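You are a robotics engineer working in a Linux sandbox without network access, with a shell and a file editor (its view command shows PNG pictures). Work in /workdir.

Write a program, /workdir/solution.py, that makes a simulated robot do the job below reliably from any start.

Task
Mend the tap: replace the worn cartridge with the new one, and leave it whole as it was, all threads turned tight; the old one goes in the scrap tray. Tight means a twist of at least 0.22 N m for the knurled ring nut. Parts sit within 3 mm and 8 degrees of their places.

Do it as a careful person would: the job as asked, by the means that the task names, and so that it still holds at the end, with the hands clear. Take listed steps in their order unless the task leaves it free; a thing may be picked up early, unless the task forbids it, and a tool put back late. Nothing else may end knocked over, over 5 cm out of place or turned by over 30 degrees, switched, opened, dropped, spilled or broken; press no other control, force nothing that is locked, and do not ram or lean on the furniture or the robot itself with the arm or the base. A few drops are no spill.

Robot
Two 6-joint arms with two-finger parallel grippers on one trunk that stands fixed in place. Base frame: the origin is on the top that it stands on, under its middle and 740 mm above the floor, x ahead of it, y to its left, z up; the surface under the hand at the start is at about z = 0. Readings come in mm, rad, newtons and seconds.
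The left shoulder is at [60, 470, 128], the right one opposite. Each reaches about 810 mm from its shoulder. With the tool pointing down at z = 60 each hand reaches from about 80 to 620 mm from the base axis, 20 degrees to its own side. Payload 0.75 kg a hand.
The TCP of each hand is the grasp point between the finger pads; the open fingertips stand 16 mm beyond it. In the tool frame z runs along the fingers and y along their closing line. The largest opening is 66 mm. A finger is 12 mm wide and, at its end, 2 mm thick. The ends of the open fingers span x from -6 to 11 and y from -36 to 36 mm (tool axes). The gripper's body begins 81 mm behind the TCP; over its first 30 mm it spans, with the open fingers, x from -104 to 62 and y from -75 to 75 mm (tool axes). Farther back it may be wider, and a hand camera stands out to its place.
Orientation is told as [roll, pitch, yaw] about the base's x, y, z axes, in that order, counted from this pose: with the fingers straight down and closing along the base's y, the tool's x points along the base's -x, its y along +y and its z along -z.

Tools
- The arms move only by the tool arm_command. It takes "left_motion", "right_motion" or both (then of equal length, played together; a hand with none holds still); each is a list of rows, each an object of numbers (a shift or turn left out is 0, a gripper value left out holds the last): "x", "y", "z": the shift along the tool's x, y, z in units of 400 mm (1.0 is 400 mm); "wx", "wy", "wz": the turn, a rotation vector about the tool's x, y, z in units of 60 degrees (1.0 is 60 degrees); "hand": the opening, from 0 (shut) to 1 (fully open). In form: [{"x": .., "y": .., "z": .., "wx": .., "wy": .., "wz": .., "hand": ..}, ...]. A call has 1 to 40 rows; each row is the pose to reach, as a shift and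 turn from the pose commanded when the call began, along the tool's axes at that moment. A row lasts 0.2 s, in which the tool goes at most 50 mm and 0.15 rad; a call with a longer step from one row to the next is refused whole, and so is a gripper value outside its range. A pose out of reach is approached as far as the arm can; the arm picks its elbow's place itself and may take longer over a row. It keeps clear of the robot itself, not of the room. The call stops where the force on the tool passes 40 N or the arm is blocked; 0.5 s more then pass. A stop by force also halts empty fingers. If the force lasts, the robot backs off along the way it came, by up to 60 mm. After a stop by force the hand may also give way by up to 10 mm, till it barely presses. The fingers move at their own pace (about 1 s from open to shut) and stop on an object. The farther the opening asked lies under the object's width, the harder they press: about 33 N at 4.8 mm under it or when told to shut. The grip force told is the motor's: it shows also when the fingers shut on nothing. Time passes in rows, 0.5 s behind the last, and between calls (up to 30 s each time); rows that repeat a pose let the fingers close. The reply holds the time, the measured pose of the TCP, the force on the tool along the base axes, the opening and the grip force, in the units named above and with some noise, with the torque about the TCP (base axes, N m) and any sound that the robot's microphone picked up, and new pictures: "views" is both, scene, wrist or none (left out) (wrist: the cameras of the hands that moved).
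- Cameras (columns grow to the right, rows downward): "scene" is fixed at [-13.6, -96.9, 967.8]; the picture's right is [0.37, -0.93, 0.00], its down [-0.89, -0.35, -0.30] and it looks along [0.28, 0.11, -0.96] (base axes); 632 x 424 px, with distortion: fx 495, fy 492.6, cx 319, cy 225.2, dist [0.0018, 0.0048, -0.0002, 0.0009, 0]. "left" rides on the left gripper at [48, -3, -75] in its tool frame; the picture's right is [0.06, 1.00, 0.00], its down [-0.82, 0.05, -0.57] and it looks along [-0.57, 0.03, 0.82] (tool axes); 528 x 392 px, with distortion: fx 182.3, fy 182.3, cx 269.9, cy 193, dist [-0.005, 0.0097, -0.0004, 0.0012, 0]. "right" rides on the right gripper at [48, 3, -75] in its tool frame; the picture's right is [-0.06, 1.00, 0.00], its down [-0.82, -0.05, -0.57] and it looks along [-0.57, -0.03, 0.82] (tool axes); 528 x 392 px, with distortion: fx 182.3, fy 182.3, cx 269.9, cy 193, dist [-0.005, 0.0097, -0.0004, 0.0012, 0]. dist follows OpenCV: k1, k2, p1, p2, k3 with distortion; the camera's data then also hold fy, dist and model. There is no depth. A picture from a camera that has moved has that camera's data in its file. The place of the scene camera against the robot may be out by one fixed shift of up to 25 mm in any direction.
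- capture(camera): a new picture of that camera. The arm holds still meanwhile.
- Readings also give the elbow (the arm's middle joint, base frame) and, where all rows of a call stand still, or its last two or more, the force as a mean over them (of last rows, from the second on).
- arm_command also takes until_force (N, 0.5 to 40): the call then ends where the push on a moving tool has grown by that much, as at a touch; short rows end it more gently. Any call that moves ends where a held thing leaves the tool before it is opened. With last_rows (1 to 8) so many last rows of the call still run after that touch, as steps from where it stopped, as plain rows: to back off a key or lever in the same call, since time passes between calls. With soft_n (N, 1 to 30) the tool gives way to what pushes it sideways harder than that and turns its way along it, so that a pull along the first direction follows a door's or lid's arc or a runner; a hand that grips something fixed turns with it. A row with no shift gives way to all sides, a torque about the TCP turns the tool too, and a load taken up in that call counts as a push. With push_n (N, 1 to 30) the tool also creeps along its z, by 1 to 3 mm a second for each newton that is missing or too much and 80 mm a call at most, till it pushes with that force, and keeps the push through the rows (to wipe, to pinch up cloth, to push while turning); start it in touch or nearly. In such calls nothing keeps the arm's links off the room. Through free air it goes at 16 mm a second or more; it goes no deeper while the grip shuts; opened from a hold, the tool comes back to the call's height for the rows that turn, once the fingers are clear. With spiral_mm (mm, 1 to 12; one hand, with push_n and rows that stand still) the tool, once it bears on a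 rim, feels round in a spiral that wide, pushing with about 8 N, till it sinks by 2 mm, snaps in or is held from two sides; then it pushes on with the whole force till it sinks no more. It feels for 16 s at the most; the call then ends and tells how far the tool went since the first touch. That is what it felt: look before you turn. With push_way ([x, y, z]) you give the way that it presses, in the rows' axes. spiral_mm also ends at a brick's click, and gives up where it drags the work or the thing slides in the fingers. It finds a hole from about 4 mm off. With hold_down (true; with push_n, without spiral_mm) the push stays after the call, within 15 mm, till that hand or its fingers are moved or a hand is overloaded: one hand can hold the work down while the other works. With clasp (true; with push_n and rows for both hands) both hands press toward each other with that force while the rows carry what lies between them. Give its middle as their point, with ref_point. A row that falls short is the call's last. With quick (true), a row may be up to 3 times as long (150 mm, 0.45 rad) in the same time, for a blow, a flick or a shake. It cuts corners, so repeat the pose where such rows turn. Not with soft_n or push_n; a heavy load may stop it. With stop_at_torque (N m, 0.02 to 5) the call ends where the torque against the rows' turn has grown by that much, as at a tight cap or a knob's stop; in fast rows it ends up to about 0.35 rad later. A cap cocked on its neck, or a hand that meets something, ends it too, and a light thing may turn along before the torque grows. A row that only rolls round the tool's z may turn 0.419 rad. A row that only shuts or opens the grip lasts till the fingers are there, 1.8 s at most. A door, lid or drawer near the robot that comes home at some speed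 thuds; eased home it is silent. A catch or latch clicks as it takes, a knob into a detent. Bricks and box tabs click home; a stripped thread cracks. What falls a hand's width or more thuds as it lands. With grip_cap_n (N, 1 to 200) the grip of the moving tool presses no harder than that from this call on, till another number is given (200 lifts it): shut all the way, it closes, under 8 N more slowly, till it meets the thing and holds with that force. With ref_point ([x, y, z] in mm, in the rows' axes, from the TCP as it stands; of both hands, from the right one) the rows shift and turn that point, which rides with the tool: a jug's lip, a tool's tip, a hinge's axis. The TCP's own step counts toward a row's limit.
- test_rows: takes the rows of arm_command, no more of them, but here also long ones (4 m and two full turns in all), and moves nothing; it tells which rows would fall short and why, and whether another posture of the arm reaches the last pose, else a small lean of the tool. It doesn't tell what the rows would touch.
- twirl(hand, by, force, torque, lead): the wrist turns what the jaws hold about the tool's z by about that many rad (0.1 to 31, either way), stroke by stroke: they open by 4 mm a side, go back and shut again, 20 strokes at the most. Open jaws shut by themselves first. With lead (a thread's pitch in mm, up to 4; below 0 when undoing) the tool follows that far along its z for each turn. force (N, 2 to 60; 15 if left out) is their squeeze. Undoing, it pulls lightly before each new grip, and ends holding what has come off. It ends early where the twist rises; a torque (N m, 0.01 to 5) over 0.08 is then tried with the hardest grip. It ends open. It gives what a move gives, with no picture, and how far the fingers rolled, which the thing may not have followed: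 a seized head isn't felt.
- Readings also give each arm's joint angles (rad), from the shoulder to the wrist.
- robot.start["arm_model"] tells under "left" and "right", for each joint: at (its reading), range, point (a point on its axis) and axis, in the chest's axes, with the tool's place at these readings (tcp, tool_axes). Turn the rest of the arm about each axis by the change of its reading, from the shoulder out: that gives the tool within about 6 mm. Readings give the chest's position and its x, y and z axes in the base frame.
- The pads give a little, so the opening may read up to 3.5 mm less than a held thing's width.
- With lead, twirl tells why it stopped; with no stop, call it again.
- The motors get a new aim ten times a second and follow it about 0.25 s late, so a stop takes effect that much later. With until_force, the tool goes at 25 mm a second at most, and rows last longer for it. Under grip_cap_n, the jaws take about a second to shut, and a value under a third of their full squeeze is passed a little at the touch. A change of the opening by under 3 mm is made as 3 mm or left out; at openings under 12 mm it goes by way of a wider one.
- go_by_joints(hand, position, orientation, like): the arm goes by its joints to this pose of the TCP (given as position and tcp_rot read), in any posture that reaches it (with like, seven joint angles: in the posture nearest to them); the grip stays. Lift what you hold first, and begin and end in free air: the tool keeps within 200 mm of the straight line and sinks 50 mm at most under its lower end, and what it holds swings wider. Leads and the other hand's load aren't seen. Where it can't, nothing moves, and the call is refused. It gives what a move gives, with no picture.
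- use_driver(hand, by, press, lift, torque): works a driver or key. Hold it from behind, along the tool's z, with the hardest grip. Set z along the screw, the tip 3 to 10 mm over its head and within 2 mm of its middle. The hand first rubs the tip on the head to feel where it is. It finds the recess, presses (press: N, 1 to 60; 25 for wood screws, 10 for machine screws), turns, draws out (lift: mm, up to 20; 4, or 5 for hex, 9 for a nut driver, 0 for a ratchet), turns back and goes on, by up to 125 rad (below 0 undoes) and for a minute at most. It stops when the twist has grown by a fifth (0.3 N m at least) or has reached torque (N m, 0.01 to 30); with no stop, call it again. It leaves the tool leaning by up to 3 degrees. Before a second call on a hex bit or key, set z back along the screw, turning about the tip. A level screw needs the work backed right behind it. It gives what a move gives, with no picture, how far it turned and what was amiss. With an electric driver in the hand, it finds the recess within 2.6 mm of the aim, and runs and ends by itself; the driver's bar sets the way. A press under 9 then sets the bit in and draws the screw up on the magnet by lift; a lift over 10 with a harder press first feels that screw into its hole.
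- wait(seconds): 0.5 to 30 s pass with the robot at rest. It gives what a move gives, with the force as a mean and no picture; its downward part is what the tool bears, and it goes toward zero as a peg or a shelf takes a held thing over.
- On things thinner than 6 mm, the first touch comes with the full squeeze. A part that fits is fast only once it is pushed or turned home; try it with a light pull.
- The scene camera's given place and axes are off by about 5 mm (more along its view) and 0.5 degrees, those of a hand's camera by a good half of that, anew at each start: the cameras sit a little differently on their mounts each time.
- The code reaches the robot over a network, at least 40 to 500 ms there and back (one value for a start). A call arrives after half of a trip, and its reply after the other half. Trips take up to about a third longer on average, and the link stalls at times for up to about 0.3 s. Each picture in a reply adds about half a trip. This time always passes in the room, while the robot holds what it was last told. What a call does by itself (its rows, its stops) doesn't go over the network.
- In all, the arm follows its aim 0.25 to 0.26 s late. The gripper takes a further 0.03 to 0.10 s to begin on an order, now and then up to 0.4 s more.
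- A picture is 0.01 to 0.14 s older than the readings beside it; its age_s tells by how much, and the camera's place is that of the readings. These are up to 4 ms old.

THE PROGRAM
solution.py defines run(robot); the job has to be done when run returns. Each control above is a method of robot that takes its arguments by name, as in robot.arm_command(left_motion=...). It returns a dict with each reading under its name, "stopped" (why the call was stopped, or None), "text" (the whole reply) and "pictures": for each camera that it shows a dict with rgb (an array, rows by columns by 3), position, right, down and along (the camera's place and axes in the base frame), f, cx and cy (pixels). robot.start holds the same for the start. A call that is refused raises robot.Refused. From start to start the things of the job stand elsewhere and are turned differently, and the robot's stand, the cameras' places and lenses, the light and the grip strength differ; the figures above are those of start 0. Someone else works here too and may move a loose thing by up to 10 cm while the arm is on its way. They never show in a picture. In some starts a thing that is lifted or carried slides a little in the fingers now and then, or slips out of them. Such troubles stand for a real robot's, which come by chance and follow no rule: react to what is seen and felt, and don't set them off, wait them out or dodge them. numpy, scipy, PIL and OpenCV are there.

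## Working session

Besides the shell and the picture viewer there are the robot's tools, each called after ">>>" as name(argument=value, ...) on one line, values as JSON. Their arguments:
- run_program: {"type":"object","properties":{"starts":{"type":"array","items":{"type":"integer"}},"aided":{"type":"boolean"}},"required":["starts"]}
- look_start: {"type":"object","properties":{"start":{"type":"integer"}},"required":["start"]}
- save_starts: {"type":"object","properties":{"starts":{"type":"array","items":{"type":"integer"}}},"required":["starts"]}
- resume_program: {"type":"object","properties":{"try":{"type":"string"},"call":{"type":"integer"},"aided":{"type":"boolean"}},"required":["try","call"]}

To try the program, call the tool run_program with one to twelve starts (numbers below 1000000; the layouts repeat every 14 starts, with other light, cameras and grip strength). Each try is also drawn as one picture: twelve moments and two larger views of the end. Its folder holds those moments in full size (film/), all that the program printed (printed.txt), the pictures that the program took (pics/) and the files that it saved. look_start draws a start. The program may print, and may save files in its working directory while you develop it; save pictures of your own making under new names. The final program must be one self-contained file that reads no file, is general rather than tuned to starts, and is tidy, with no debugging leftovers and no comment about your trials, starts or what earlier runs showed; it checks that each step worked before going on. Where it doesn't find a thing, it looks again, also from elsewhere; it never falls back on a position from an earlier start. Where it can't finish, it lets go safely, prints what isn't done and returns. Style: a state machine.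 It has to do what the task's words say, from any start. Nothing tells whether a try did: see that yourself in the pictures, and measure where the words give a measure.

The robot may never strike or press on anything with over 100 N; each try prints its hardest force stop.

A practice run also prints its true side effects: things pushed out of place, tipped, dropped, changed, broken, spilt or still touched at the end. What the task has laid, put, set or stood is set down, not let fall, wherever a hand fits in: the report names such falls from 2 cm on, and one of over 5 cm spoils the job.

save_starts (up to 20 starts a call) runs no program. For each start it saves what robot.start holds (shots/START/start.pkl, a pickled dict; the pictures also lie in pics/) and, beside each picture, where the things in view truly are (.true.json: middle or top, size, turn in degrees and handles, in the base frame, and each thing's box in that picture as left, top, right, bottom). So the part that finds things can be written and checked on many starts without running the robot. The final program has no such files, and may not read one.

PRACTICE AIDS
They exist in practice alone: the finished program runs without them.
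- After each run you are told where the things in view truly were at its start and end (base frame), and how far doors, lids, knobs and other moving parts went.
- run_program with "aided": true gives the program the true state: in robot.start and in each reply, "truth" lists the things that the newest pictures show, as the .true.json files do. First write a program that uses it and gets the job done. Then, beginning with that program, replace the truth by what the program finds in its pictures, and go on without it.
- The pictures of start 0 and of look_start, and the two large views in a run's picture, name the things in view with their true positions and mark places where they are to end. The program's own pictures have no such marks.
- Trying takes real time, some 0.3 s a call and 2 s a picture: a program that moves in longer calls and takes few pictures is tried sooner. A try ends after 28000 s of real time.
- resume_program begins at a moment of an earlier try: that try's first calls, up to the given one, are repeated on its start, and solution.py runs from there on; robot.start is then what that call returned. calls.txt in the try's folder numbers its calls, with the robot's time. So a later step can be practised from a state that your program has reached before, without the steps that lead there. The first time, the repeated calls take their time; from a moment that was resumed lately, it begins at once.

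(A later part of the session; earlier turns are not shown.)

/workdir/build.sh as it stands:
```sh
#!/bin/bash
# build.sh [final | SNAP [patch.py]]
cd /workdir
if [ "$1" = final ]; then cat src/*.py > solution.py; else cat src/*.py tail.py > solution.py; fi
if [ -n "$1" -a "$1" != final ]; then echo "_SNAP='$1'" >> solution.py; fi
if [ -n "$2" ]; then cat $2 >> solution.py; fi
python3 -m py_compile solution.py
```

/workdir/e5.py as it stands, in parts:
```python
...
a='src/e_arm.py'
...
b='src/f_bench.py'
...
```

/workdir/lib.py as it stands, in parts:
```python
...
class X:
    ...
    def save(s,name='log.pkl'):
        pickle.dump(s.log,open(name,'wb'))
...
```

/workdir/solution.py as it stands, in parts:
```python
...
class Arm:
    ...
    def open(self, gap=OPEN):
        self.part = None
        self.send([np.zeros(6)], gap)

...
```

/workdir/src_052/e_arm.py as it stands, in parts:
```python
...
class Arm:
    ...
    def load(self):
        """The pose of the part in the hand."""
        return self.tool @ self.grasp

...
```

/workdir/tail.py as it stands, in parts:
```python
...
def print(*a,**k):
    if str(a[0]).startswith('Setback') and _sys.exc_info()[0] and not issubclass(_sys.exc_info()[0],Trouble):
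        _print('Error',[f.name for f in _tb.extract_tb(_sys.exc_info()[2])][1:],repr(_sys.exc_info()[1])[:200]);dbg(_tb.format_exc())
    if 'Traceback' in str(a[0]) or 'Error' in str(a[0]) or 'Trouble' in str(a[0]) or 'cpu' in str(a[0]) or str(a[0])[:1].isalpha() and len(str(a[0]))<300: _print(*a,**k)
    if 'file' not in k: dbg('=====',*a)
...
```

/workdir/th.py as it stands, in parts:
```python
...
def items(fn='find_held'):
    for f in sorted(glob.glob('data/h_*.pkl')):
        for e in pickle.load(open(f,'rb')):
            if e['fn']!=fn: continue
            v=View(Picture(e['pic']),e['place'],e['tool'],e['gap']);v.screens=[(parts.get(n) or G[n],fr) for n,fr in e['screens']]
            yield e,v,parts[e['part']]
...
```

>>> run_program(starts=[154,155,156,157,158,159,160,161,162,163,164,165])

```text
start 154: the program ran to its end; ended at 638 s after 321 calls; force stops 0; side effects: none; picture: runs/052_start154/film.png
truly, at the start (base frame, mm): new cartridge middle [325.0, 1.0, 31.0], turned 120.0 degrees; chrome shroud middle [215.0, 50.0, 99.0], turned -90.0 degrees; tap lever middle [215.0, 18.0, 137.0], turned -90.0 degrees; scrap tray top [212.0, -259.0, 4.0], turned -172.0 degrees; scrap tray middle [212.0, -259.0, 15.0], turned -172.0 degrees; mixer tap leaflet middle [569.0, -110.0, 133.0], turned -110.0 degrees
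truly, at the end (base frame, mm): chrome shroud middle [215.0, 50.0, 99.0], turned -90.0 degrees; tap lever middle [215.0, 18.0, 137.0], turned -90.0 degrees; worn cartridge middle [212.0, -260.0, 35.0], turned -74.0 degrees; scrap tray top [212.0, -259.0, 4.0], turned -172.0 degrees; scrap tray middle [212.0, -259.0, 15.0], turned -172.0 degrees
     0 s  survey 
    49 s  take_stock 
    63 s  choose 
    63 s  take_off lever
    72 s  lift_off lever
    78 s  deliver lever
    78 s  park lever
    95 s  choose lever
    95 s  take_off shroud
   106 s  lift_off shroud
   118 s  deliver shroud
   118 s  park shroud
   134 s  choose shroud
   134 s  unscrew ring nut
   206 s  lift_off ring nut
   214 s  deliver ring nut
   214 s  park ring nut
   229 s  choose ring nut
   229 s  take_off worn cartridge
   244 s  lift_off worn cartridge
   249 s  deliver worn cartridge
   249 s  park worn cartridge
   263 s  choose worn cartridge
   263 s  fetch worn cartridge
   280 s  deliver worn cartridge
   280 s  scrap worn cartridge
   296 s  choose worn cartridge
   296 s  check_tray worn cartridge
   298 s  choose worn cartridge
   298 s  fetch new cartridge
   326 s  deliver new cartridge
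   326 s  put_on new cartridge
   359 s  choose new cartridge
   359 s  check_seat new cartridge
    it sits 0.1 mm over its seat
   361 s  choose new cartridge
   361 s  fetch ring nut
   375 s  deliver ring nut
   375 s  put_on ring nut
   413 s  choose ring nut
   413 s  tighten ring nut
    the ring nut took a twist of 0.46 N m
   517 s  choose ring nut
   517 s  fetch shroud
   530 s  deliver shroud
   530 s  put_on shroud
   563 s  choose shroud
   563 s  check_seat shroud
    it sits -0.1 mm over its seat and has snapped in
   565 s  choose shroud
   565 s  fetch lever
   579 s  deliver lever
   579 s  put_on lever
   609 s  choose lever
   609 s  check_seat lever
    it sits 0.9 mm over its seat
   612 s  push_home lever
   630 s  check_seat lever
    it sits -0.4 mm over its seat and has snapped in
   633 s  choose lever
The tap is mended.

start 155: the program ran to its end; ended at 593 s after 301 calls; force stops 0; side effects: none; picture: runs/052_start155/film.png
truly, at the start (base frame, mm): new cartridge middle [130.0, -47.0, 31.0], turned 175.0 degrees; chrome shroud middle [165.0, 100.0, 99.0], turned -90.0 degrees; tap lever middle [165.0, 68.0, 137.0], turned -90.0 degrees; scrap tray top [122.0, -197.0, 4.0], turned -130.0 degrees; mixer tap leaflet middle [412.0, -135.0, 133.0], turned -75.0 degrees; scrap tray middle [122.0, -197.0, 15.0], turned -130.0 degrees
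truly, at the end (base frame, mm): chrome shroud middle [165.0, 100.0, 99.0], turned -91.0 degrees; tap lever middle [165.0, 68.0, 137.0], turned -89.0 degrees; worn cartridge middle [124.0, -199.0, 35.0], turned -44.0 degrees; scrap tray top [122.0, -197.0, 4.0], turned -130.0 degrees; scrap tray middle [122.0, -197.0, 15.0], turned -130.0 degrees; mixer tap leaflet middle [412.0, -135.0, 133.0], turned -75.0 degrees
     0 s  survey 
    51 s  take_stock 
    65 s  choose 
    65 s  take_off lever
    73 s  lift_off lever
    77 s  deliver lever
    77 s  park lever
    93 s  choose lever
    93 s  take_off shroud
   103 s  lift_off shroud
   114 s  deliver shroud
   114 s  park shroud
   130 s  choose shroud
   130 s  unscrew ring nut
   200 s  lift_off ring nut
   207 s  deliver ring nut
   207 s  park ring nut
   222 s  choose ring nut
   222 s  take_off worn cartridge
   236 s  lift_off worn cartridge
   240 s  deliver worn cartridge
   240 s  park worn cartridge
   257 s  choose worn cartridge
   257 s  fetch worn cartridge
   274 s  deliver worn cartridge
   274 s  scrap worn cartridge
   289 s  choose worn cartridge
   289 s  check_tray worn cartridge
   290 s  choose worn cartridge
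   290 s  fetch new cartridge
   317 s  deliver new cartridge
   317 s  put_on new cartridge
   348 s  choose new cartridge
   348 s  check_seat new cartridge
    it sits -0.0 mm over its seat
   350 s  choose new cartridge
   350 s  fetch ring nut
   362 s  deliver ring nut
   362 s  put_on ring nut
   398 s  choose ring nut
   398 s  tighten ring nut
    the ring nut took a twist of 0.46 N m
   502 s  choose ring nut
   502 s  fetch shroud
   515 s  deliver shroud
   515 s  put_on shroud
   544 s  choose shroud
   544 s  check_seat shroud
    it sits 0.2 mm over its seat and has snapped in
   547 s  choose shroud
   547 s  fetch lever
   559 s  deliver lever
   559 s  put_on lever
   586 s  choose lever
   586 s  check_seat lever
    it sits -0.1 mm over its seat and has snapped in
   588 s  choose lever
The tap is mended.

start 156: the program ran to its end; ended at 720 s after 358 calls; force stops 0; side effects: none; picture: runs/052_start156/film.png
truly, at the start (base frame, mm): new cartridge middle [144.0, -79.0, 31.0], turned -3.0 degrees; chrome shroud middle [115.0, 50.0, 99.0], turned -90.0 degrees; tap lever middle [115.0, 18.0, 137.0], turned -90.0 degrees; scrap tray top [99.0, -200.0, 4.0], turned 100.0 degrees; mixer tap leaflet middle [359.0, -207.0, 133.0], turned -106.0 degrees; scrap tray middle [99.0, -200.0, 15.0], turned 100.0 degrees
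truly, at the end (base frame, mm): chrome shroud middle [115.0, 50.0, 99.0], turned -90.0 degrees; tap lever middle [115.0, 18.0, 137.0], turned -90.0 degrees; worn cartridge middle [101.0, -201.0, 35.0], turned -151.0 degrees; scrap tray top [99.0, -200.0, 4.0], turned 100.0 degrees; mixer tap leaflet middle [359.0, -207.0, 133.0], turned -106.0 degrees; scrap tray middle [99.0, -200.0, 15.0], turned 100.0 degrees
     0 s  survey 
    47 s  take_stock 
    62 s  choose 
    62 s  take_off lever
    71 s  lift_off lever
    76 s  deliver lever
    76 s  park lever
    92 s  choose lever
    92 s  take_off shroud
   103 s  lift_off shroud
   114 s  deliver shroud
   114 s  park shroud
   131 s  choose shroud
   131 s  unscrew ring nut
   220 s  lift_off ring nut
   227 s  deliver ring nut
   227 s  park ring nut
   244 s  choose ring nut
   244 s  take_off worn cartridge
   260 s  lift_off worn cartridge
   265 s  deliver worn cartridge
   265 s  park worn cartridge
   281 s  choose worn cartridge
   281 s  fetch worn cartridge
   299 s  deliver worn cartridge
   299 s  scrap worn cartridge
   318 s  choose worn cartridge
   318 s  check_tray worn cartridge
   319 s  choose worn cartridge
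   319 s  fetch new cartridge
   366 s  deliver new cartridge
   366 s  park new cartridge
   379 s  choose new cartridge
   379 s  fetch new cartridge
   399 s  deliver new cartridge
   399 s  put_on new cartridge
   431 s  choose new cartridge
   431 s  check_seat new cartridge
    it sits -0.1 mm over its seat
   433 s  choose new cartridge
   433 s  fetch ring nut
   447 s  deliver ring nut
   447 s  put_on ring nut
   485 s  choose ring nut
   485 s  tighten ring nut
    the ring nut took a twist of 0.45 N m
   614 s  choose ring nut
   614 s  fetch shroud
   628 s  deliver shroud
   628 s  put_on shroud
   664 s  choose shroud
   664 s  check_seat shroud
    it sits 0.3 mm over its seat and has snapped in
   667 s  choose shroud
   667 s  fetch lever
   680 s  deliver lever
   680 s  put_on lever
   712 s  choose lever
   712 s  check_seat lever
    it sits -0.0 mm over its seat and has snapped in
   714 s  choose lever
The tap is mended.

start 157: the program ran to its end; ended at 558 s after 316 calls; force stops 0; side effects: none; picture: runs/052_start157/film.png
truly, at the start (base frame, mm): new cartridge middle [107.0, 11.0, 31.0], turned -174.0 degrees; chrome shroud middle [215.0, 50.0, 99.0], turned -90.0 degrees; tap lever middle [215.0, 18.0, 137.0], turned -90.0 degrees; scrap tray top [264.0, -124.0, 4.0], turned 57.0 degrees; scrap tray middle [264.0, -124.0, 15.0], turned 57.0 degrees; mixer tap leaflet middle [584.0, -137.0, 133.0], turned -100.0 degrees
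truly, at the end (base frame, mm): chrome shroud middle [215.0, 50.0, 99.0], turned -90.0 degrees; tap lever middle [215.0, 18.0, 137.0], turned -90.0 degrees; worn cartridge middle [266.0, -127.0, 35.0], turned -119.0 degrees; scrap tray top [264.0, -124.0, 4.0], turned 57.0 degrees; scrap tray middle [264.0, -124.0, 15.0], turned 57.0 degrees
     0 s  survey 
    45 s  take_stock 
    58 s  choose 
    58 s  take_off lever
    66 s  lift_off lever
    70 s  deliver lever
    70 s  park lever
    85 s  choose lever
    85 s  take_off shroud
    94 s  lift_off shroud
   104 s  deliver shroud
   104 s  park shroud
   119 s  choose shroud
   119 s  unscrew ring nut
   181 s  lift_off ring nut
   188 s  deliver ring nut
   188 s  park ring nut
   201 s  choose ring nut
   201 s  take_off worn cartridge
   214 s  lift_off worn cartridge
   220 s  deliver worn cartridge
   220 s  park worn cartridge
   235 s  choose worn cartridge
   235 s  fetch worn cartridge
   251 s  deliver worn cartridge
   251 s  scrap worn cartridge
   269 s  choose worn cartridge
   269 s  check_tray worn cartridge
   270 s  choose worn cartridge
   270 s  fetch new cartridge
   298 s  deliver new cartridge
   298 s  put_on new cartridge
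   328 s  choose new cartridge
   328 s  check_seat new cartridge
    it sits -0.2 mm over its seat
   330 s  choose new cartridge
   330 s  fetch ring nut
   346 s  deliver ring nut
   346 s  put_on ring nut
   380 s  choose ring nut
   380 s  tighten ring nut
    the ring nut took a twist of 0.48 N m
   467 s  choose ring nut
   467 s  fetch shroud
   478 s  deliver shroud
   478 s  put_on shroud
   510 s  choose shroud
   510 s  check_seat shroud
    it sits 1.2 mm over its seat and has snapped in
   512 s  choose shroud
   512 s  fetch lever
   524 s  deliver lever
   524 s  put_on lever
   551 s  choose lever
   551 s  check_seat lever
    it sits -1.0 mm over its seat and has snapped in
   553 s  choose lever
The tap is mended.

start 158: the program ran to its end; ended at 601 s after 309 calls; force stops 0; side effects: none; picture: runs/052_start158/film.png
truly, at the start (base frame, mm): new cartridge middle [277.0, -227.0, 31.0], turned -170.0 degrees; chrome shroud middle [215.0, -50.0, 99.0], turned -90.0 degrees; tap lever middle [215.0, -82.0, 137.0], turned -90.0 degrees; scrap tray top [225.0, -400.0, 4.0], turned -90.0 degrees; scrap tray middle [225.0, -400.0, 15.0], turned -90.0 degrees
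truly, at the end (base frame, mm): chrome shroud middle [215.0, -50.0, 99.0], turned -90.0 degrees; tap lever middle [214.0, -81.0, 137.0], turned -92.0 degrees; worn cartridge middle [223.0, -399.0, 35.0], turned 0.0 degrees; scrap tray top [225.0, -400.0, 4.0], turned -90.0 degrees; scrap tray middle [225.0, -400.0, 15.0], turned -90.0 degrees
     0 s  survey 
    53 s  take_stock 
    72 s  choose 
    72 s  take_off lever
    79 s  lift_off lever
    84 s  deliver lever
    84 s  park lever
    99 s  choose lever
    99 s  take_off shroud
   109 s  lift_off shroud
   118 s  deliver shroud
   118 s  park shroud
   142 s  choose shroud
   142 s  unscrew ring nut
   210 s  lift_off ring nut
   216 s  deliver ring nut
   216 s  park ring nut
   231 s  choose ring nut
   231 s  take_off worn cartridge
   249 s  lift_off worn cartridge
   253 s  deliver worn cartridge
   253 s  scrap worn cartridge
   271 s  choose worn cartridge
   271 s  check_tray worn cartridge
   272 s  choose worn cartridge
   272 s  fetch new cartridge
   292 s  deliver new cartridge
   292 s  put_on new cartridge
   320 s  choose new cartridge
   320 s  check_seat new cartridge
    it sits -0.6 mm over its seat
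   321 s  choose new cartridge
   321 s  fetch ring nut
   334 s  deliver ring nut
   334 s  put_on ring nut
   373 s  choose ring nut
   373 s  tighten ring nut
    the ring nut took a twist of 0.48 N m
   492 s  choose ring nut
   492 s  fetch shroud
   513 s  deliver shroud
   513 s  put_on shroud
   551 s  choose shroud
   551 s  check_seat shroud
    it sits -1.1 mm over its seat and has snapped in
   554 s  choose shroud
   554 s  fetch lever
   566 s  deliver lever
   566 s  put_on lever
   589 s  choose lever
   589 s  check_seat lever
    it sits -0.3 mm over its seat and has snapped in
   591 s  choose lever
The tap is mended.

start 159: the program ran to its end; ended at 624 s after 309 calls; force stops 1, the hardest at 48 N; side effects: none; picture: runs/052_start159/film.png
truly, at the start (base frame, mm): new cartridge middle [305.0, 24.0, 31.0], turned 59.0 degrees; chrome shroud middle [215.0, -50.0, 99.0], turned -90.0 degrees; tap lever middle [215.0, -82.0, 137.0], turned -90.0 degrees; scrap tray top [225.0, -400.0, 4.0], turned -90.0 degrees; scrap tray middle [225.0, -400.0, 15.0], turned -90.0 degrees; mixer tap leaflet middle [471.0, -168.0, 133.0], turned -89.0 degrees
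truly, at the end (base frame, mm): new cartridge middle [215.0, -50.0, 109.0], turned -61.0 degrees; chrome shroud middle [215.0, -50.0, 99.0], turned -90.0 degrees; tap lever middle [214.0, -81.0, 137.0], turned -91.0 degrees; worn cartridge middle [221.0, -400.0, 35.0], turned -33.0 degrees; scrap tray top [225.0, -400.0, 4.0], turned -90.0 degrees; scrap tray middle [225.0, -400.0, 15.0], turned -90.0 degrees; mixer tap leaflet middle [471.0, -168.0, 133.0], turned -89.0 degrees
     0 s  survey 
    55 s  take_stock 
    75 s  choose 
    75 s  take_off lever
    83 s  lift_off lever
    88 s  deliver lever
    88 s  park lever
Setback: the right arm stopped in row 1 (right hand): the force on the tool passed its limit at 48 N (the readings are from after the stop); the commanded pose is now the measured one
    98 s  recover lever
   100 s  deliver lever
   100 s  park lever
   112 s  choose lever
   112 s  take_off shroud
   123 s  lift_off shroud
   133 s  deliver shroud
   133 s  park shroud
   155 s  choose shroud
   155 s  unscrew ring nut
   230 s  lift_off ring nut
   236 s  deliver ring nut
   236 s  park ring nut
   252 s  choose ring nut
   252 s  take_off worn cartridge
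   270 s  lift_off worn cartridge
   274 s  deliver worn cartridge
   274 s  scrap worn cartridge
   292 s  choose worn cartridge
   292 s  check_tray worn cartridge
   292 s  choose worn cartridge
   292 s  fetch new cartridge
   320 s  deliver new cartridge
   320 s  put_on new cartridge
   352 s  choose new cartridge
   352 s  check_seat new cartridge
    it sits 0.0 mm over its seat
   354 s  choose new cartridge
   354 s  fetch ring nut
   366 s  deliver ring nut
   366 s  put_on ring nut
   407 s  choose ring nut
   407 s  tighten ring nut
    the ring nut took a twist of 0.44 N m
   506 s  choose ring nut
   506 s  fetch shroud
   528 s  deliver shroud
   528 s  put_on shroud
   570 s  choose shroud
   570 s  check_seat shroud
    it sits 1.1 mm over its seat and has snapped in
   573 s  choose shroud
   573 s  fetch lever
   585 s  deliver lever
   585 s  put_on lever
   612 s  choose lever
   612 s  check_seat lever
    it sits 0.1 mm over its seat and has snapped in
   614 s  choose lever
The tap is mended.

start 160: the program ran to its end; ended at 634 s after 307 calls; force stops 0; side effects: none; picture: runs/052_start160/film.png
truly, at the start (base frame, mm): new cartridge middle [175.0, -190.0, 31.0], turned -55.0 degrees; chrome shroud middle [215.0, -50.0, 99.0], turned -90.0 degrees; tap lever middle [215.0, -82.0, 137.0], turned -90.0 degrees; scrap tray top [225.0, -400.0, 4.0], turned -90.0 degrees; scrap tray middle [225.0, -400.0, 15.0], turned -90.0 degrees; mixer tap leaflet middle [484.0, -307.0, 133.0], turned -87.0 degrees
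truly, at the end (base frame, mm): new cartridge middle [215.0, -50.0, 109.0], turned 10.0 degrees; chrome shroud middle [215.0, -50.0, 99.0], turned -94.0 degrees; tap lever middle [215.0, -81.0, 137.0], turned -91.0 degrees; worn cartridge middle [223.0, -401.0, 35.0], turned -91.0 degrees; scrap tray top [225.0, -400.0, 4.0], turned -90.0 degrees; scrap tray middle [225.0, -400.0, 15.0], turned -90.0 degrees; mixer tap leaflet middle [484.0, -307.0, 133.0], turned -87.0 degrees
     0 s  survey 
    56 s  take_stock 
    76 s  choose 
    76 s  take_off lever
    86 s  lift_off lever
    91 s  deliver lever
    91 s  park lever
   107 s  choose lever
   107 s  take_off shroud
   119 s  lift_off shroud
   129 s  deliver shroud
   129 s  park shroud
   153 s  choose shroud
   153 s  unscrew ring nut
   225 s  lift_off ring nut
   232 s  deliver ring nut
   232 s  park ring nut
   257 s  choose ring nut
   257 s  take_off worn cartridge
   267 s  lift_off worn cartridge
   272 s  deliver worn cartridge
   272 s  scrap worn cartridge
   289 s  choose worn cartridge
   289 s  check_tray worn cartridge
   290 s  choose worn cartridge
   290 s  fetch new cartridge
   319 s  deliver new cartridge
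   319 s  put_on new cartridge
   356 s  choose new cartridge
   356 s  check_seat new cartridge
    it sits 0.2 mm over its seat
   358 s  choose new cartridge
   358 s  fetch ring nut
   373 s  deliver ring nut
   373 s  put_on ring nut
   414 s  choose ring nut
   414 s  tighten ring nut
    the ring nut took a twist of 0.49 N m
   519 s  choose ring nut
   519 s  fetch shroud
   541 s  deliver shroud
   541 s  put_on shroud
   578 s  choose shroud
   578 s  check_seat shroud
    it sits -0.6 mm over its seat and has snapped in
   581 s  choose shroud
   581 s  fetch lever
   593 s  deliver lever
   593 s  put_on lever
   622 s  choose lever
   622 s  check_seat lever
    it sits 0.0 mm over its seat and has snapped in
   624 s  choose lever
The tap is mended.

start 161: the program ran to its end; ended at 935 s after 447 calls; force stops 0; side effects: none; picture: runs/052_start161/film.png
truly, at the start (base frame, mm): new cartridge middle [209.0, -262.0, 31.0], turned 65.0 degrees; chrome shroud middle [215.0, -50.0, 99.0], turned -90.0 degrees; tap lever middle [215.0, -82.0, 137.0], turned -90.0 degrees; scrap tray top [225.0, -400.0, 4.0], turned -90.0 degrees; scrap tray middle [225.0, -400.0, 15.0], turned -90.0 degrees; mixer tap leaflet middle [536.0, -167.0, 133.0], turned -90.0 degrees
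truly, at the end (base frame, mm): chrome shroud middle [215.0, -50.0, 99.0], turned -91.0 degrees; tap lever middle [215.0, -81.0, 137.0], turned -91.0 degrees; worn cartridge middle [227.0, -401.0, 35.0], turned -91.0 degrees; scrap tray top [225.0, -400.0, 4.0], turned -90.0 degrees; scrap tray middle [225.0, -400.0, 15.0], turned -90.0 degrees; mixer tap leaflet middle [536.0, -167.0, 133.0], turned -90.0 degrees
     0 s  survey 
    52 s  take_stock 
    69 s  choose 
    69 s  take_off lever
    77 s  lift_off lever
    80 s  deliver lever
    80 s  park lever
   117 s  choose lever
   117 s  take_off shroud
   126 s  lift_off shroud
   136 s  deliver shroud
   136 s  park shroud
   150 s  choose shroud
   150 s  unscrew ring nut
   212 s  lift_off ring nut
   218 s  deliver ring nut
   218 s  park ring nut
   233 s  choose ring nut
   233 s  take_off worn cartridge
   254 s  lift_off worn cartridge
   259 s  deliver worn cartridge
   259 s  scrap worn cartridge
   276 s  choose worn cartridge
   276 s  check_tray worn cartridge
   277 s  choose worn cartridge
   277 s  fetch new cartridge
   298 s  deliver new cartridge
   298 s  put_on new cartridge
   326 s  choose new cartridge
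   326 s  check_seat new cartridge
    it sits 0.8 mm over its seat
   328 s  choose new cartridge
   328 s  fetch ring nut
   339 s  deliver ring nut
   339 s  put_on ring nut
   377 s  choose ring nut
   377 s  tighten ring nut
    the ring nut took a twist of 0.49 N m
   474 s  choose ring nut
   474 s  fetch shroud
   485 s  deliver shroud
   485 s  put_on shroud
   514 s  choose shroud
   514 s  check_seat shroud
    it sits 0.2 mm over its seat and has snapped in
   516 s  choose shroud
   516 s  fetch lever
   527 s  deliver lever
   527 s  put_on lever
Setback: the lever slipped in the fingers
   530 s  recover lever
   533 s  choose lever
   533 s  check_seat lever
   557 s  missing lever
Setback: the lever is not where it was
   557 s  recover lever
   562 s  choose lever
   562 s  search lever
   589 s  choose lever
   589 s  fetch lever
   629 s  deliver lever
   629 s  park lever
   645 s  choose lever
   645 s  search lever
   660 s  choose lever
   660 s  fetch lever
   704 s  deliver lever
   704 s  park lever
   722 s  choose lever
   722 s  search lever
   744 s  choose lever
   744 s  fetch lever
   786 s  deliver lever
   786 s  park lever
   801 s  choose lever
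   801 s  search lever
   820 s  choose lever
   820 s  fetch lever
   867 s  deliver lever
   867 s  put_on lever
   902 s  choose lever
   902 s  check_seat lever
    it sits 0.1 mm over its seat
   905 s  push_home lever
   923 s  check_seat lever
    it sits -0.0 mm over its seat and has snapped in
   926 s  choose lever
The tap is mended.

start 162: the program ran to its end; ended at 593 s after 336 calls; force stops 0; side effects: none; picture: runs/052_start162/film.png
truly, at the start (base frame, mm): new cartridge middle [83.0, -106.0, 31.0], turned 94.0 degrees; chrome shroud middle [215.0, 50.0, 99.0], turned -90.0 degrees; tap lever middle [215.0, 18.0, 137.0], turned -90.0 degrees; scrap tray top [225.0, -300.0, 4.0], turned -90.0 degrees; mixer tap leaflet middle [453.0, -174.0, 133.0], turned -97.0 degrees; scrap tray middle [225.0, -300.0, 15.0], turned -90.0 degrees
truly, at the end (base frame, mm): chrome shroud middle [215.0, 50.0, 99.0], turned -90.0 degrees; tap lever middle [215.0, 18.0, 137.0], turned -91.0 degrees; worn cartridge middle [224.0, -298.0, 35.0], turned -122.0 degrees; scrap tray top [225.0, -300.0, 4.0], turned -90.0 degrees; scrap tray middle [225.0, -300.0, 15.0], turned -90.0 degrees; mixer tap leaflet middle [453.0, -174.0, 133.0], turned -97.0 degrees
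     0 s  survey 
    45 s  take_stock 
    59 s  choose 
    59 s  take_off lever
    66 s  lift_off lever
    71 s  deliver lever
    71 s  park lever
    86 s  choose lever
    86 s  take_off shroud
    96 s  lift_off shroud
   105 s  deliver shroud
   105 s  park shroud
   119 s  choose shroud
   119 s  unscrew ring nut
   182 s  lift_off ring nut
   188 s  deliver ring nut
   188 s  park ring nut
   201 s  choose ring nut
   201 s  take_off worn cartridge
   216 s  lift_off worn cartridge
   220 s  deliver worn cartridge
   220 s  park worn cartridge
   234 s  choose worn cartridge
   234 s  fetch worn cartridge
   253 s  deliver worn cartridge
   253 s  scrap worn cartridge
   270 s  choose worn cartridge
   270 s  check_tray worn cartridge
   270 s  choose worn cartridge
   270 s  fetch new cartridge
   293 s  deliver new cartridge
   293 s  park new cartridge
   304 s  choose new cartridge
   304 s  fetch new cartridge
   323 s  deliver new cartridge
   323 s  put_on new cartridge
   349 s  choose new cartridge
   349 s  check_seat new cartridge
    it sits 0.4 mm over its seat
   351 s  choose new cartridge
   351 s  fetch ring nut
   362 s  deliver ring nut
   362 s  put_on ring nut
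   397 s  choose ring nut
   397 s  tighten ring nut
    the ring nut took a twist of 0.45 N m
   493 s  choose ring nut
   493 s  fetch shroud
   503 s  deliver shroud
   503 s  put_on shroud
   531 s  choose shroud
   531 s  check_seat shroud
    it sits 0.9 mm over its seat and has snapped in
   533 s  choose shroud
   533 s  fetch lever
   544 s  deliver lever
   544 s  put_on lever
   568 s  choose lever
   568 s  check_seat lever
    it sits 0.3 mm over its seat
   570 s  push_home lever
   586 s  check_seat lever
    it sits -0.2 mm over its seat and has snapped in
   588 s  choose lever
The tap is mended.

start 163: the program ran to its end; ended at 614 s after 334 calls; force stops 0; side effects: none; picture: runs/052_start163/film.png
truly, at the start (base frame, mm): new cartridge middle [194.0, -82.0, 31.0], turned 82.0 degrees; chrome shroud middle [215.0, 50.0, 99.0], turned -90.0 degrees; tap lever middle [215.0, 18.0, 137.0], turned -90.0 degrees; scrap tray top [225.0, -300.0, 4.0], turned -90.0 degrees; mixer tap leaflet middle [417.0, -116.0, 133.0], turned -84.0 degrees; scrap tray middle [225.0, -300.0, 15.0], turned -90.0 degrees
truly, at the end (base frame, mm): chrome shroud middle [215.0, 50.0, 99.0], turned -90.0 degrees; tap lever middle [215.0, 18.0, 137.0], turned -90.0 degrees; worn cartridge middle [227.0, -298.0, 35.0], turned 0.0 degrees; scrap tray top [225.0, -300.0, 4.0], turned -90.0 degrees; scrap tray middle [225.0, -300.0, 15.0], turned -90.0 degrees; mixer tap leaflet middle [417.0, -116.0, 133.0], turned -84.0 degrees
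     0 s  survey 
    47 s  take_stock 
    60 s  choose 
    60 s  take_off lever
    68 s  lift_off lever
    72 s  deliver lever
    72 s  park lever
    88 s  choose lever
    88 s  take_off shroud
    99 s  lift_off shroud
   108 s  deliver shroud
   108 s  park shroud
   124 s  choose shroud
   124 s  unscrew ring nut
   195 s  lift_off ring nut
   202 s  deliver ring nut
   202 s  park ring nut
   217 s  choose ring nut
   217 s  take_off worn cartridge
   231 s  lift_off worn cartridge
   237 s  deliver worn cartridge
   237 s  park worn cartridge
   251 s  choose worn cartridge
   251 s  fetch worn cartridge
   267 s  deliver worn cartridge
   267 s  scrap worn cartridge
   284 s  choose worn cartridge
   284 s  check_tray worn cartridge
   285 s  choose worn cartridge
   285 s  fetch new cartridge
   312 s  deliver new cartridge
   312 s  park new cartridge
   324 s  choose new cartridge
   324 s  fetch new cartridge
   344 s  deliver new cartridge
   344 s  put_on new cartridge
   373 s  choose new cartridge
   373 s  check_seat new cartridge
    it sits 0.3 mm over its seat
   375 s  choose new cartridge
   375 s  fetch ring nut
   387 s  deliver ring nut
   387 s  put_on ring nut
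   424 s  choose ring nut
   424 s  tighten ring nut
    the ring nut took a twist of 0.44 N m
   523 s  choose ring nut
   523 s  fetch shroud
   534 s  deliver shroud
   534 s  put_on shroud
   566 s  choose shroud
   566 s  check_seat shroud
    it sits 1.0 mm over its seat and has snapped in
   568 s  choose shroud
   568 s  fetch lever
   580 s  deliver lever
   580 s  put_on lever
   607 s  choose lever
   607 s  check_seat lever
    it sits -0.1 mm over its seat and has snapped in
   609 s  choose lever
The tap is mended.

start 164: the program ran to its end; ended at 564 s after 292 calls; force stops 0; side effects: none; picture: runs/052_start164/film.png
truly, at the start (base frame, mm): new cartridge middle [184.0, -189.0, 31.0], turned -120.0 degrees; chrome shroud middle [215.0, -50.0, 99.0], turned -90.0 degrees; tap lever middle [215.0, -82.0, 137.0], turned -90.0 degrees; scrap tray top [225.0, -400.0, 4.0], turned -90.0 degrees; scrap tray middle [225.0, -400.0, 15.0], turned -90.0 degrees
truly, at the end (base frame, mm): new cartridge middle [215.0, -51.0, 109.0], turned 109.0 degrees; chrome shroud middle [215.0, -50.0, 99.0], turned -91.0 degrees; tap lever middle [214.0, -81.0, 137.0], turned -92.0 degrees; worn cartridge middle [226.0, -401.0, 35.0], turned -31.0 degrees; scrap tray top [225.0, -400.0, 4.0], turned -90.0 degrees; scrap tray middle [225.0, -400.0, 15.0], turned -90.0 degrees
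     0 s  survey 
    53 s  take_stock 
    72 s  choose 
    72 s  take_off lever
    80 s  lift_off lever
    85 s  deliver lever
    85 s  park lever
   101 s  choose lever
   101 s  take_off shroud
   111 s  lift_off shroud
   121 s  deliver shroud
   121 s  park shroud
   136 s  choose shroud
   136 s  unscrew ring nut
   194 s  lift_off ring nut
   201 s  deliver ring nut
   201 s  park ring nut
   216 s  choose ring nut
   216 s  take_off worn cartridge
   235 s  lift_off worn cartridge
   239 s  deliver worn cartridge
   239 s  scrap worn cartridge
   258 s  choose worn cartridge
   258 s  check_tray worn cartridge
   259 s  choose worn cartridge
   259 s  fetch new cartridge
   282 s  deliver new cartridge
   282 s  put_on new cartridge
   316 s  choose new cartridge
   316 s  check_seat new cartridge
    it sits 0.7 mm over its seat
   318 s  choose new cartridge
   318 s  fetch ring nut
   330 s  deliver ring nut
   330 s  put_on ring nut
   369 s  choose ring nut
   369 s  tighten ring nut
    the ring nut took a twist of 0.47 N m
   470 s  choose ring nut
   470 s  fetch shroud
   484 s  deliver shroud
   484 s  put_on shroud
   512 s  choose shroud
   512 s  check_seat shroud
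    it sits -0.3 mm over its seat and has snapped in
   515 s  choose shroud
   515 s  fetch lever
   526 s  deliver lever
   526 s  put_on lever
   552 s  choose lever
   552 s  check_seat lever
    it sits -0.0 mm over its seat and has snapped in
   555 s  choose lever
The tap is mended.

start 165: the program ran to its end; ended at 593 s after 317 calls; force stops 0; side effects: none; picture: runs/052_start165/film.png
truly, at the start (base frame, mm): new cartridge middle [251.0, -192.0, 31.0], turned 149.0 degrees; chrome shroud middle [215.0, -50.0, 99.0], turned -90.0 degrees; tap lever middle [215.0, -82.0, 137.0], turned -90.0 degrees; scrap tray top [225.0, -400.0, 4.0], turned -90.0 degrees; scrap tray middle [225.0, -400.0, 15.0], turned -90.0 degrees; mixer tap leaflet middle [510.0, -324.0, 133.0], turned -86.0 degrees
truly, at the end (base frame, mm): new cartridge middle [215.0, -50.0, 109.0], turned -95.0 degrees; chrome shroud middle [215.0, -50.0, 99.0], turned -91.0 degrees; tap lever middle [214.0, -81.0, 137.0], turned -91.0 degrees; worn cartridge middle [224.0, -400.0, 35.0], turned -30.0 degrees; scrap tray top [225.0, -400.0, 4.0], turned -90.0 degrees; scrap tray middle [225.0, -400.0, 15.0], turned -90.0 degrees; mixer tap leaflet middle [510.0, -324.0, 133.0], turned -86.0 degrees
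     0 s  survey 
    52 s  take_stock 
    70 s  choose 
    70 s  take_off lever
    78 s  lift_off lever
    82 s  deliver lever
    82 s  park lever
    96 s  choose lever
    96 s  take_off shroud
   105 s  lift_off shroud
   114 s  deliver shroud
   114 s  park shroud
   130 s  choose shroud
   130 s  unscrew ring nut
   188 s  lift_off ring nut
   194 s  deliver ring nut
   194 s  park ring nut
   208 s  choose ring nut
   208 s  take_off worn cartridge
   225 s  lift_off worn cartridge
   230 s  deliver worn cartridge
   230 s  scrap worn cartridge
   247 s  choose worn cartridge
   247 s  check_tray worn cartridge
   247 s  choose worn cartridge
   247 s  fetch new cartridge
   268 s  deliver new cartridge
   268 s  put_on new cartridge
Setback: the new cartridge slipped in the fingers
   270 s  recover new cartridge
   273 s  choose new cartridge
   273 s  search new cartridge
   297 s  choose new cartridge
   297 s  fetch new cartridge
   324 s  deliver new cartridge
   324 s  put_on new cartridge
   359 s  choose new cartridge
   359 s  check_seat new cartridge
    it sits 0.4 mm over its seat
   361 s  choose new cartridge
   361 s  fetch ring nut
   372 s  deliver ring nut
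   372 s  put_on ring nut
   410 s  choose ring nut
   410 s  tighten ring nut
    the ring nut took a twist of 0.47 N m
   504 s  choose ring nut
   504 s  fetch shroud
   517 s  deliver shroud
   517 s  put_on shroud
   545 s  choose shroud
   545 s  check_seat shroud
    it sits -0.5 mm over its seat and has snapped in
   547 s  choose shroud
   547 s  fetch lever
   558 s  deliver lever
   558 s  put_on lever
   582 s  choose lever
   582 s  check_seat lever
    it sits 0.3 mm over its seat and has snapped in
   584 s  choose lever
The tap is mended.
```

```bash
cd /workdir && cmp solution.py cand_052.py.txt && cp solution.py solution_052.py.txt && rm -rf src_052 && cp -r src src_052 && cat > ends.py <<'EOF'
"ends.py RUN: the end pictures of a run side by side"
from PIL import Image, ImageDraw
import glob,sys
ims=[]
for d in sorted(glob.glob(f'runs/{sys.argv[1]}_start*')):
    im=Image.open(d+'/film.png').convert('RGB').crop((130,680,560,960))
    ImageDraw.Draw(im).text((4,4),d.split('start')[1],fill='white')
    ims.append(im)
W,H=ims[0].size
m=Image.new('RGB',(W*3,H*((len(ims)+2)//3)))
for k,im in enumerate(ims): m.paste(im,(k%3*W,k//3*H))
m.save('v/a.png')
EOF
python3 ends.py 052; ls runs/052_start159 runs/052_start159/pics | head -40 | tr '\n' ' '; sed -n 28,48p runs/052_start159/calls.txt | cut -c1-260
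```

```text
runs/052_start159: calls.txt film film.png pics printed.txt solution.py  runs/052_start159/pics: 000_left.json 000_left.png 000_right.json 000_right.png 000_scene.json 000_scene.png 004_scene.json 004_scene.png 005_left.json 005_left.png 006_right.json 006_right.png 009_right.json 009_right.png 013_right.json 013_right.png 016_right.json 016_right.png 020_right.json 020_right.png 026_left.json 026_left.png 029_left.json 029_left.png 035_right.json 035_right.png 037_right.json 037_right.png 050_right.json 050_right.png 055_right.json 28 78.8 s arm_command
29 80.1 s arm_command
30 81.3 s arm_command
31 83.1 s arm_command
32 85.0 s arm_command
33 86.4 s arm_command
34 87.8 s arm_command
35 92.4 s arm_command
36 93.6 s arm_command
37 94.5 s arm_command
38 96.7 s arm_command
39 97.8 s arm_command
40 99.1 s arm_command
41 100.0 s arm_command
42 102.6 s arm_command
43 103.5 s arm_command
44 106.0 s arm_command
45 108.4 s arm_command
46 109.5 s arm_command
47 110.8 s arm_command
48 112.0 s arm_command
```

View /workdir/v/a.png

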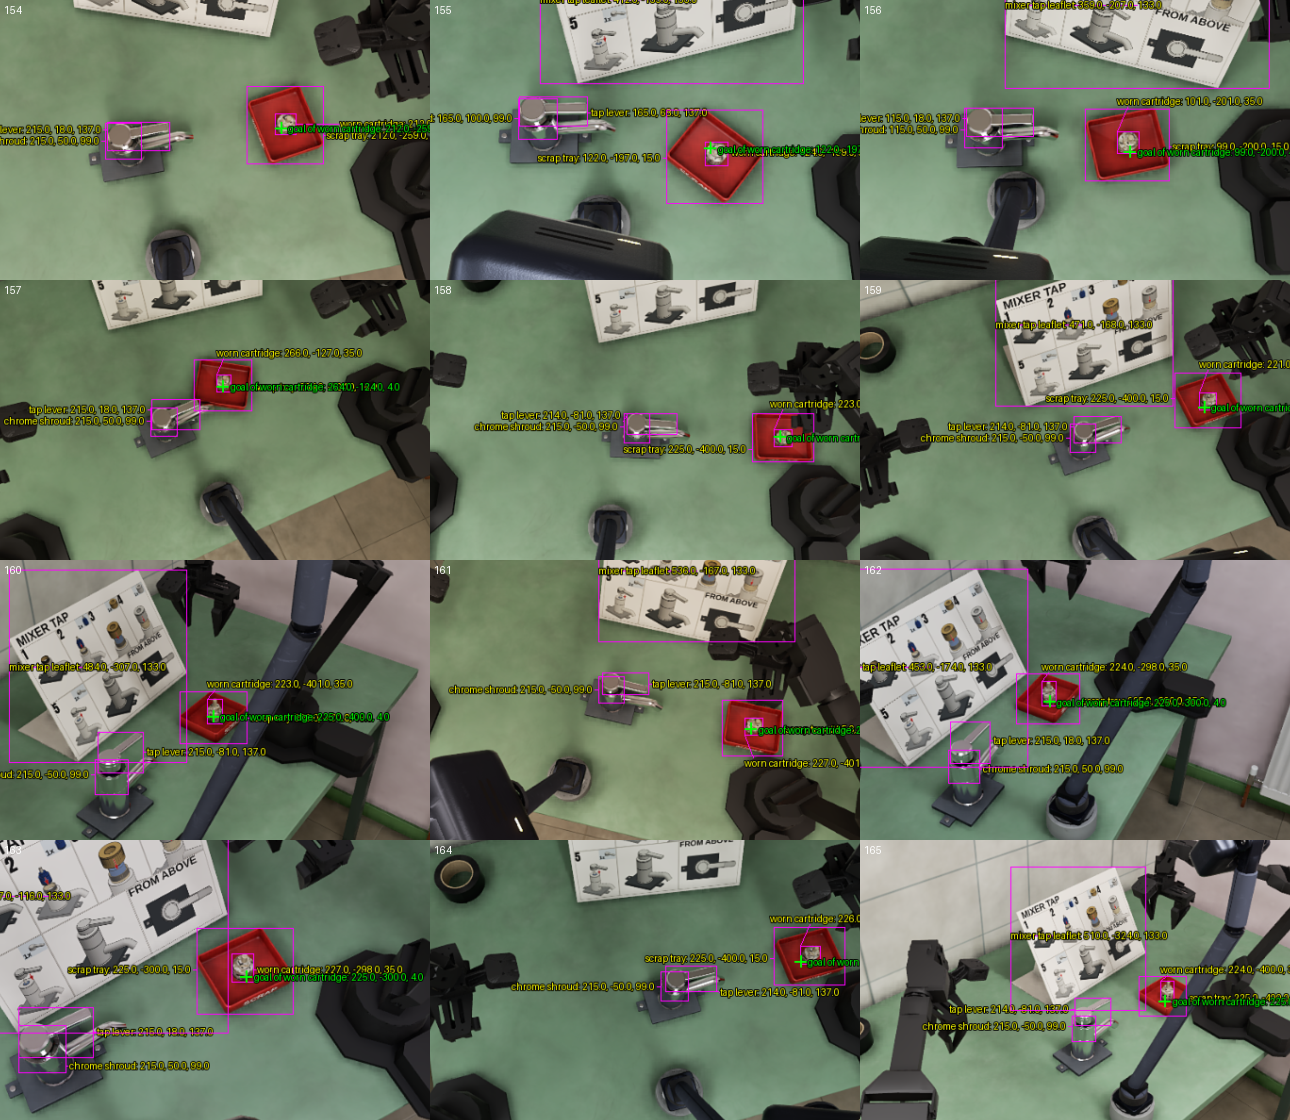

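```bash
cd /workdir && python3 - <<'EOF'
from PIL import Image
import glob,json
fs=[f for f in sorted(glob.glob('runs/052_start159/pics/*_right.png')) if 30<=int(f.split('/')[-1][:3])<=50]
print(fs)
for f in fs: print(f[-13:], {k:v for k,v in json.load(open(f[:-4]+'.json')).items() if k in('position','along')})
ims=[Image.open(f).convert('RGB') for f in fs[:3]]
m=Image.new('RGB',(528*len(ims),392))
for k,im in enumerate(ims): m.paste(im,(528*k,0))
m.save('v/b.png')
EOF
cat > p.py <<'EOF'
def _patch(job):
    def stop(): raise SystemExit
    job.unscrew=lambda: None
EOF
./build.sh "" p.py
```

```text
['runs/052_start159/pics/035_right.png', 'runs/052_start159/pics/037_right.png', 'runs/052_start159/pics/050_right.png']
035_right.png {'position': [226.0, -8.9, 258.3], 'along': [-0.0893, -0.5779, -0.8112]}
037_right.png {'position': [222.9, -12.9, 261.7], 'along': [-0.0914, -0.5729, -0.8145]}
050_right.png {'position': [106.2, -131.1, 126.9], 'along': [0.057, -0.562, -0.8251]}
```

View /workdir/v/b.png

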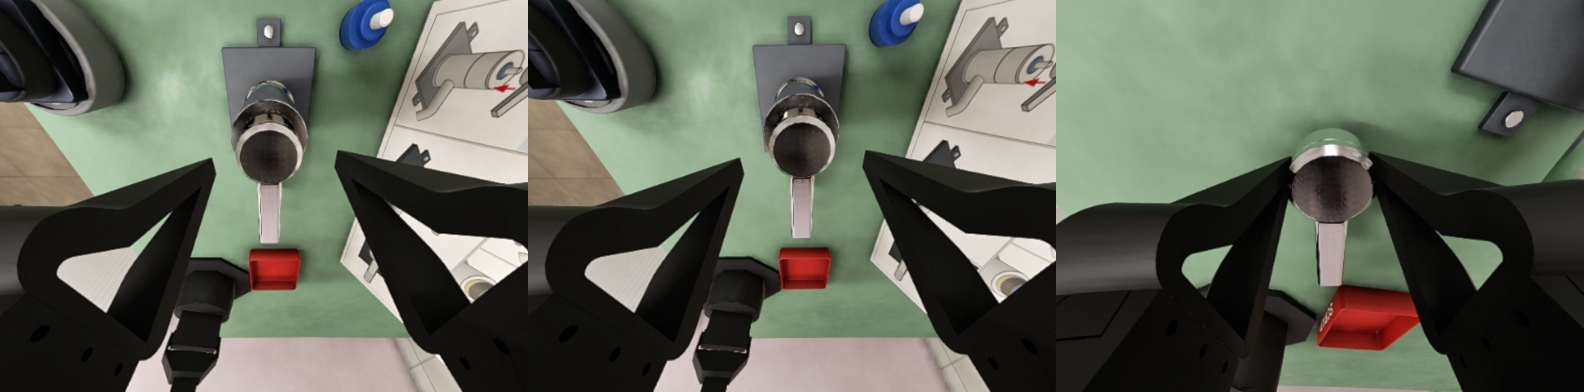

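>>> run_program(starts=[159], aided=true)

```text
start 159: the program ran to its end; ended at 169 s after 72 calls; force stops 0; side effects: none; picture: runs/053_start159/film.png
truly, at the start (base frame, mm): new cartridge middle [305.0, 24.0, 31.0], turned 59.0 degrees; chrome shroud middle [215.0, -50.0, 99.0], turned -90.0 degrees; tap lever middle [215.0, -82.0, 137.0], turned -90.0 degrees; scrap tray top [225.0, -400.0, 4.0], turned -90.0 degrees; scrap tray middle [225.0, -400.0, 15.0], turned -90.0 degrees; mixer tap leaflet middle [471.0, -168.0, 133.0], turned -89.0 degrees
truly, at the end (base frame, mm): new cartridge middle [305.0, 24.0, 31.0], turned 59.0 degrees; knurled ring nut middle [215.0, -50.0, 100.0], turned -90.0 degrees; chrome shroud middle [289.0, -216.0, 21.0], turned -76.0 degrees; tap lever middle [88.0, -194.0, 13.0], turned -136.0 degrees; worn cartridge middle [215.0, -50.0, 109.0], turned -90.0 degrees; scrap tray top [225.0, -400.0, 4.0], turned -90.0 degrees; scrap tray middle [225.0, -400.0, 15.0], turned -90.0 degrees; mixer tap leaflet middle [471.0, -168.0, 133.0], turned -89.0 degrees
Not done: these are not in their places: worn cartridge, new cartridge, ring nut, shroud, lever.
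cpu 14
```

```bash
cd /workdir && cp solution_052.py.txt solution.py && d=$(ls -d runs/*_start159 | tail -1) && echo $d && awk '/take_off lever/,/take_off shroud/' $d/debug.txt | cut -c1-250
```

```text
runs/053_start159
=====     74 s  take_off lever
26 75.4 go<travel<view_top<take_off r 4 [ -4.7  -4.7 -10.4] 0  | [221.1 -52.1 181.5] -86 tcp@tap [  1.2   1.  181.1] [ 1.  -0.2] F [ 5.9 11.3  3.3] Tz 0.07 gap 66.1  
27 76.3 look<look<view_top<take_off r 1 [0. 0. 0.] 0  | [221.1 -52.2 181.6] -86 tcp@tap [  1.3   1.  181.2] [ 1.  -0.2] F [ 4.3 11.1  2.1] Tz 0.03 gap 66.1  
       fit_tap [] [220.2 -51.4   0.4] axis [ -0.   0. 100.] 1v yaw -89.7 share [0.97, 0.11, 0.9] 110 rise 0 score 0.81 
       find_on_tap ['lever'] [220.2 -51.2 124.7] axis [ -0.   0. 100.] 1v yaw -89.5 share [0.88] 163 rise 0.22 score 0.82 ('TRUE', [215.0, -82.0, 137.0], 0)
       fit_tap [] [220.3 -51.4   0.6] axis [ -0.   0. 100.] 1v yaw -89.6 share [0.97, 0.11, 0.8, 0.88] 273 rise 0 score 0.82 
       find_on_tap ['lever'] [220.3 -51.2 124.6] axis [ -0.   0. 100.] 1v yaw -89.5 share [0.89] 163 rise -0.01 score 0.83 ('TRUE', [215.0, -82.0, 137.0], 0)
28 77.6 go<take_hold<grip_top<take_off r 2 [-1.6  1.4 11.3] 0  | [220.4 -52.9 170.6] -87 tcp@tap [  1.8   0.2 170. ] [0.2 0. ] F [ 5.5 10.2  1.1] Tz 0.05 gap 66.1  
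29 79.0 go<take_hold<grip_top<take_off r 3 [-1.3  4.5 27.8] 0  | [219.9 -53.9 153. ] -86 tcp@tap [  2.8  -0.3 152.4] [-0.1  0.2] F [0.4 1.5 3.4] Tz 0.05 gap 66.1  
30 80.1 step<settle<take_hold<grip_top<take_off r 2 [ 1.3  1.7 12.1] 0  | [220.6 -52.3 141.9] -86 tcp@tap [  1.1   0.3 141.3] [-0.2  0.1] F [-0.3 -0.2  2.9] Tz 0.0 gap 66.1  
31 81.9 close_on<take_hold<grip_top<take_off r 1 [0. 0. 0.] 0  | [220.1 -52.4 139.4] -86 tcp@tap [  1.2  -0.1 138.8] [ 0.2 -0.1] F [-4.3 -6.2 -0.7] Tz 0.05 gap 41.0  
=====     82 s  lift_off lever
32 83.8 step<slide_to<lift_off r 6 [  2.2  -0.5 -22.1] 0  | [220.3 -51.8 147.1] -86 part@tap [ -0.5  -0.1 131.7] [-0.3  0.2] F [-0.7 -0.7 -5.7] Tz -0.07 gap 41.0  heard: pop
33 85.2 step<slide_to<lift_off r 3 [ -0.4  -0.5 -11.1] 0  | [221.6 -52.1 158.4] -86 part@tap [ -0.4   1.4 142.9] [ 0.3 -0.4] F [ 1.7  5.  -2.7] Tz -0.03 gap 41.0  
34 86.5 step<slide_to<lift_off r 3 [ 0.3 -2.9 -8.5] 0  | [221.5 -52.4 168.9] -86 part@tap [  0.    1.2 153.5] [ 0.1 -0.3] F [ 0.6  0.8 -4.8] Tz 0.0 gap 41.0  
=====     86 s  deliver lever
=====     86 s  park lever
35 91.2 go<travel<park r 18 [-33.1 -30.3   6.5] -83  | [193.9 -85.5 168.3] -3  F [3.7 8.7 0.9] Tz 0.01 gap 41.0  
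36 95.6 go<travel<park r 18 [ 25.9 -38.9  55.6] -95  | [ 161.5 -121.8  123.8] 92  F [0.1 0.3 2. ] Tz -0.04 gap 41.0  
37 100.0 go<travel<park r 18 [32.9 22.  72.3] -88  | [ 132.2 -152.7   48.5] -179  F [ 2.4  6.4 -2.6] Tz 0.01 gap 41.0  
38 102.9 go<travel<park r 11 [-15.1  14.   -2.1] -47  | [ 115.5 -169.4   48.3] -131  F [-0.6  1.  -6.7] Tz 0.01 gap 41.0  
39 103.9 look<look<park r 1 [0. 0. 0.] 0  | [ 115.6 -169.2   48.6] -131  F [ 0.4  1.6 -6.6] Tz 0.02 gap 41.0  
       find_held ['lever'] [ 1.6 -0.  14.8] axis [  -1.   -0. -100.] 1v yaw -176.5 share [0.81] 129 rise 0 score 0.73 ('TRUE', [89.0, -189.0, 44.0], 1)
40 106.0 go<travel<set_down<park r 6 [-3.8  7.1 28.2] 1  | [ 114.7 -172.7   27.7] -131  F [ 0.  -0.3  2.6] Tz 0.04 gap 41.0  
41 108.1 step<shift<set_down<park r 8 [ 0.3  2.9 23. ] 0 {'until_force': 5} | [ 114.8 -173.6   16.2] -131  F [-0.4  1.  -1.3] Tz 0.01 gap 41.0 stopped in row 6 (right hand): FORCE; the commanded pose now lies on the row's line, as far along as the to
42 109.2 open<let_go<set_down<park r 1 [0. 0. 0.] 0  | [ 120.2 -179.    16.7] -132  F [ 3.3 -8.1  5.9] Tz -0.03 gap 58.0  
43 110.6 go<let_go<set_down<park r 3 [ -1.6  -3.  -44.3] 0  | [ 117.3 -176.3   55. ] -132  F [ 0.4  1.1 -6. ] Tz -0.08 gap 59.0  
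44 111.5 open<let_go<set_down<park r 1 [0. 0. 0.] 0  | [ 116.8 -175.5   56. ] -132  F [-0.6 -0.7 -4.1] Tz 0.0 gap 66.1  
=====    112 s  choose lever
=====    112 s  take_off shroud
```

```bash
cd /workdir && cat > solution.py <<'EOF'
def run(robot):
    s = robot.start
    print("\n".join(l for l in s.get("text", "").split("\n") if not l.startswith(("left", "chest"))))
    print([(t["name"], t.get("centre"), t.get("yaw"), t.get("tilt")) for t in s.get("truth") or [] if "lever" in t["name"]])
    r = robot.capture(camera="right")
    print([(t["name"], t.get("centre"), t.get("yaw"), t.get("tilt")) for t in r.get("truth") or [] if "lever" in t["name"]])
EOF
```

```text
(no output)
```

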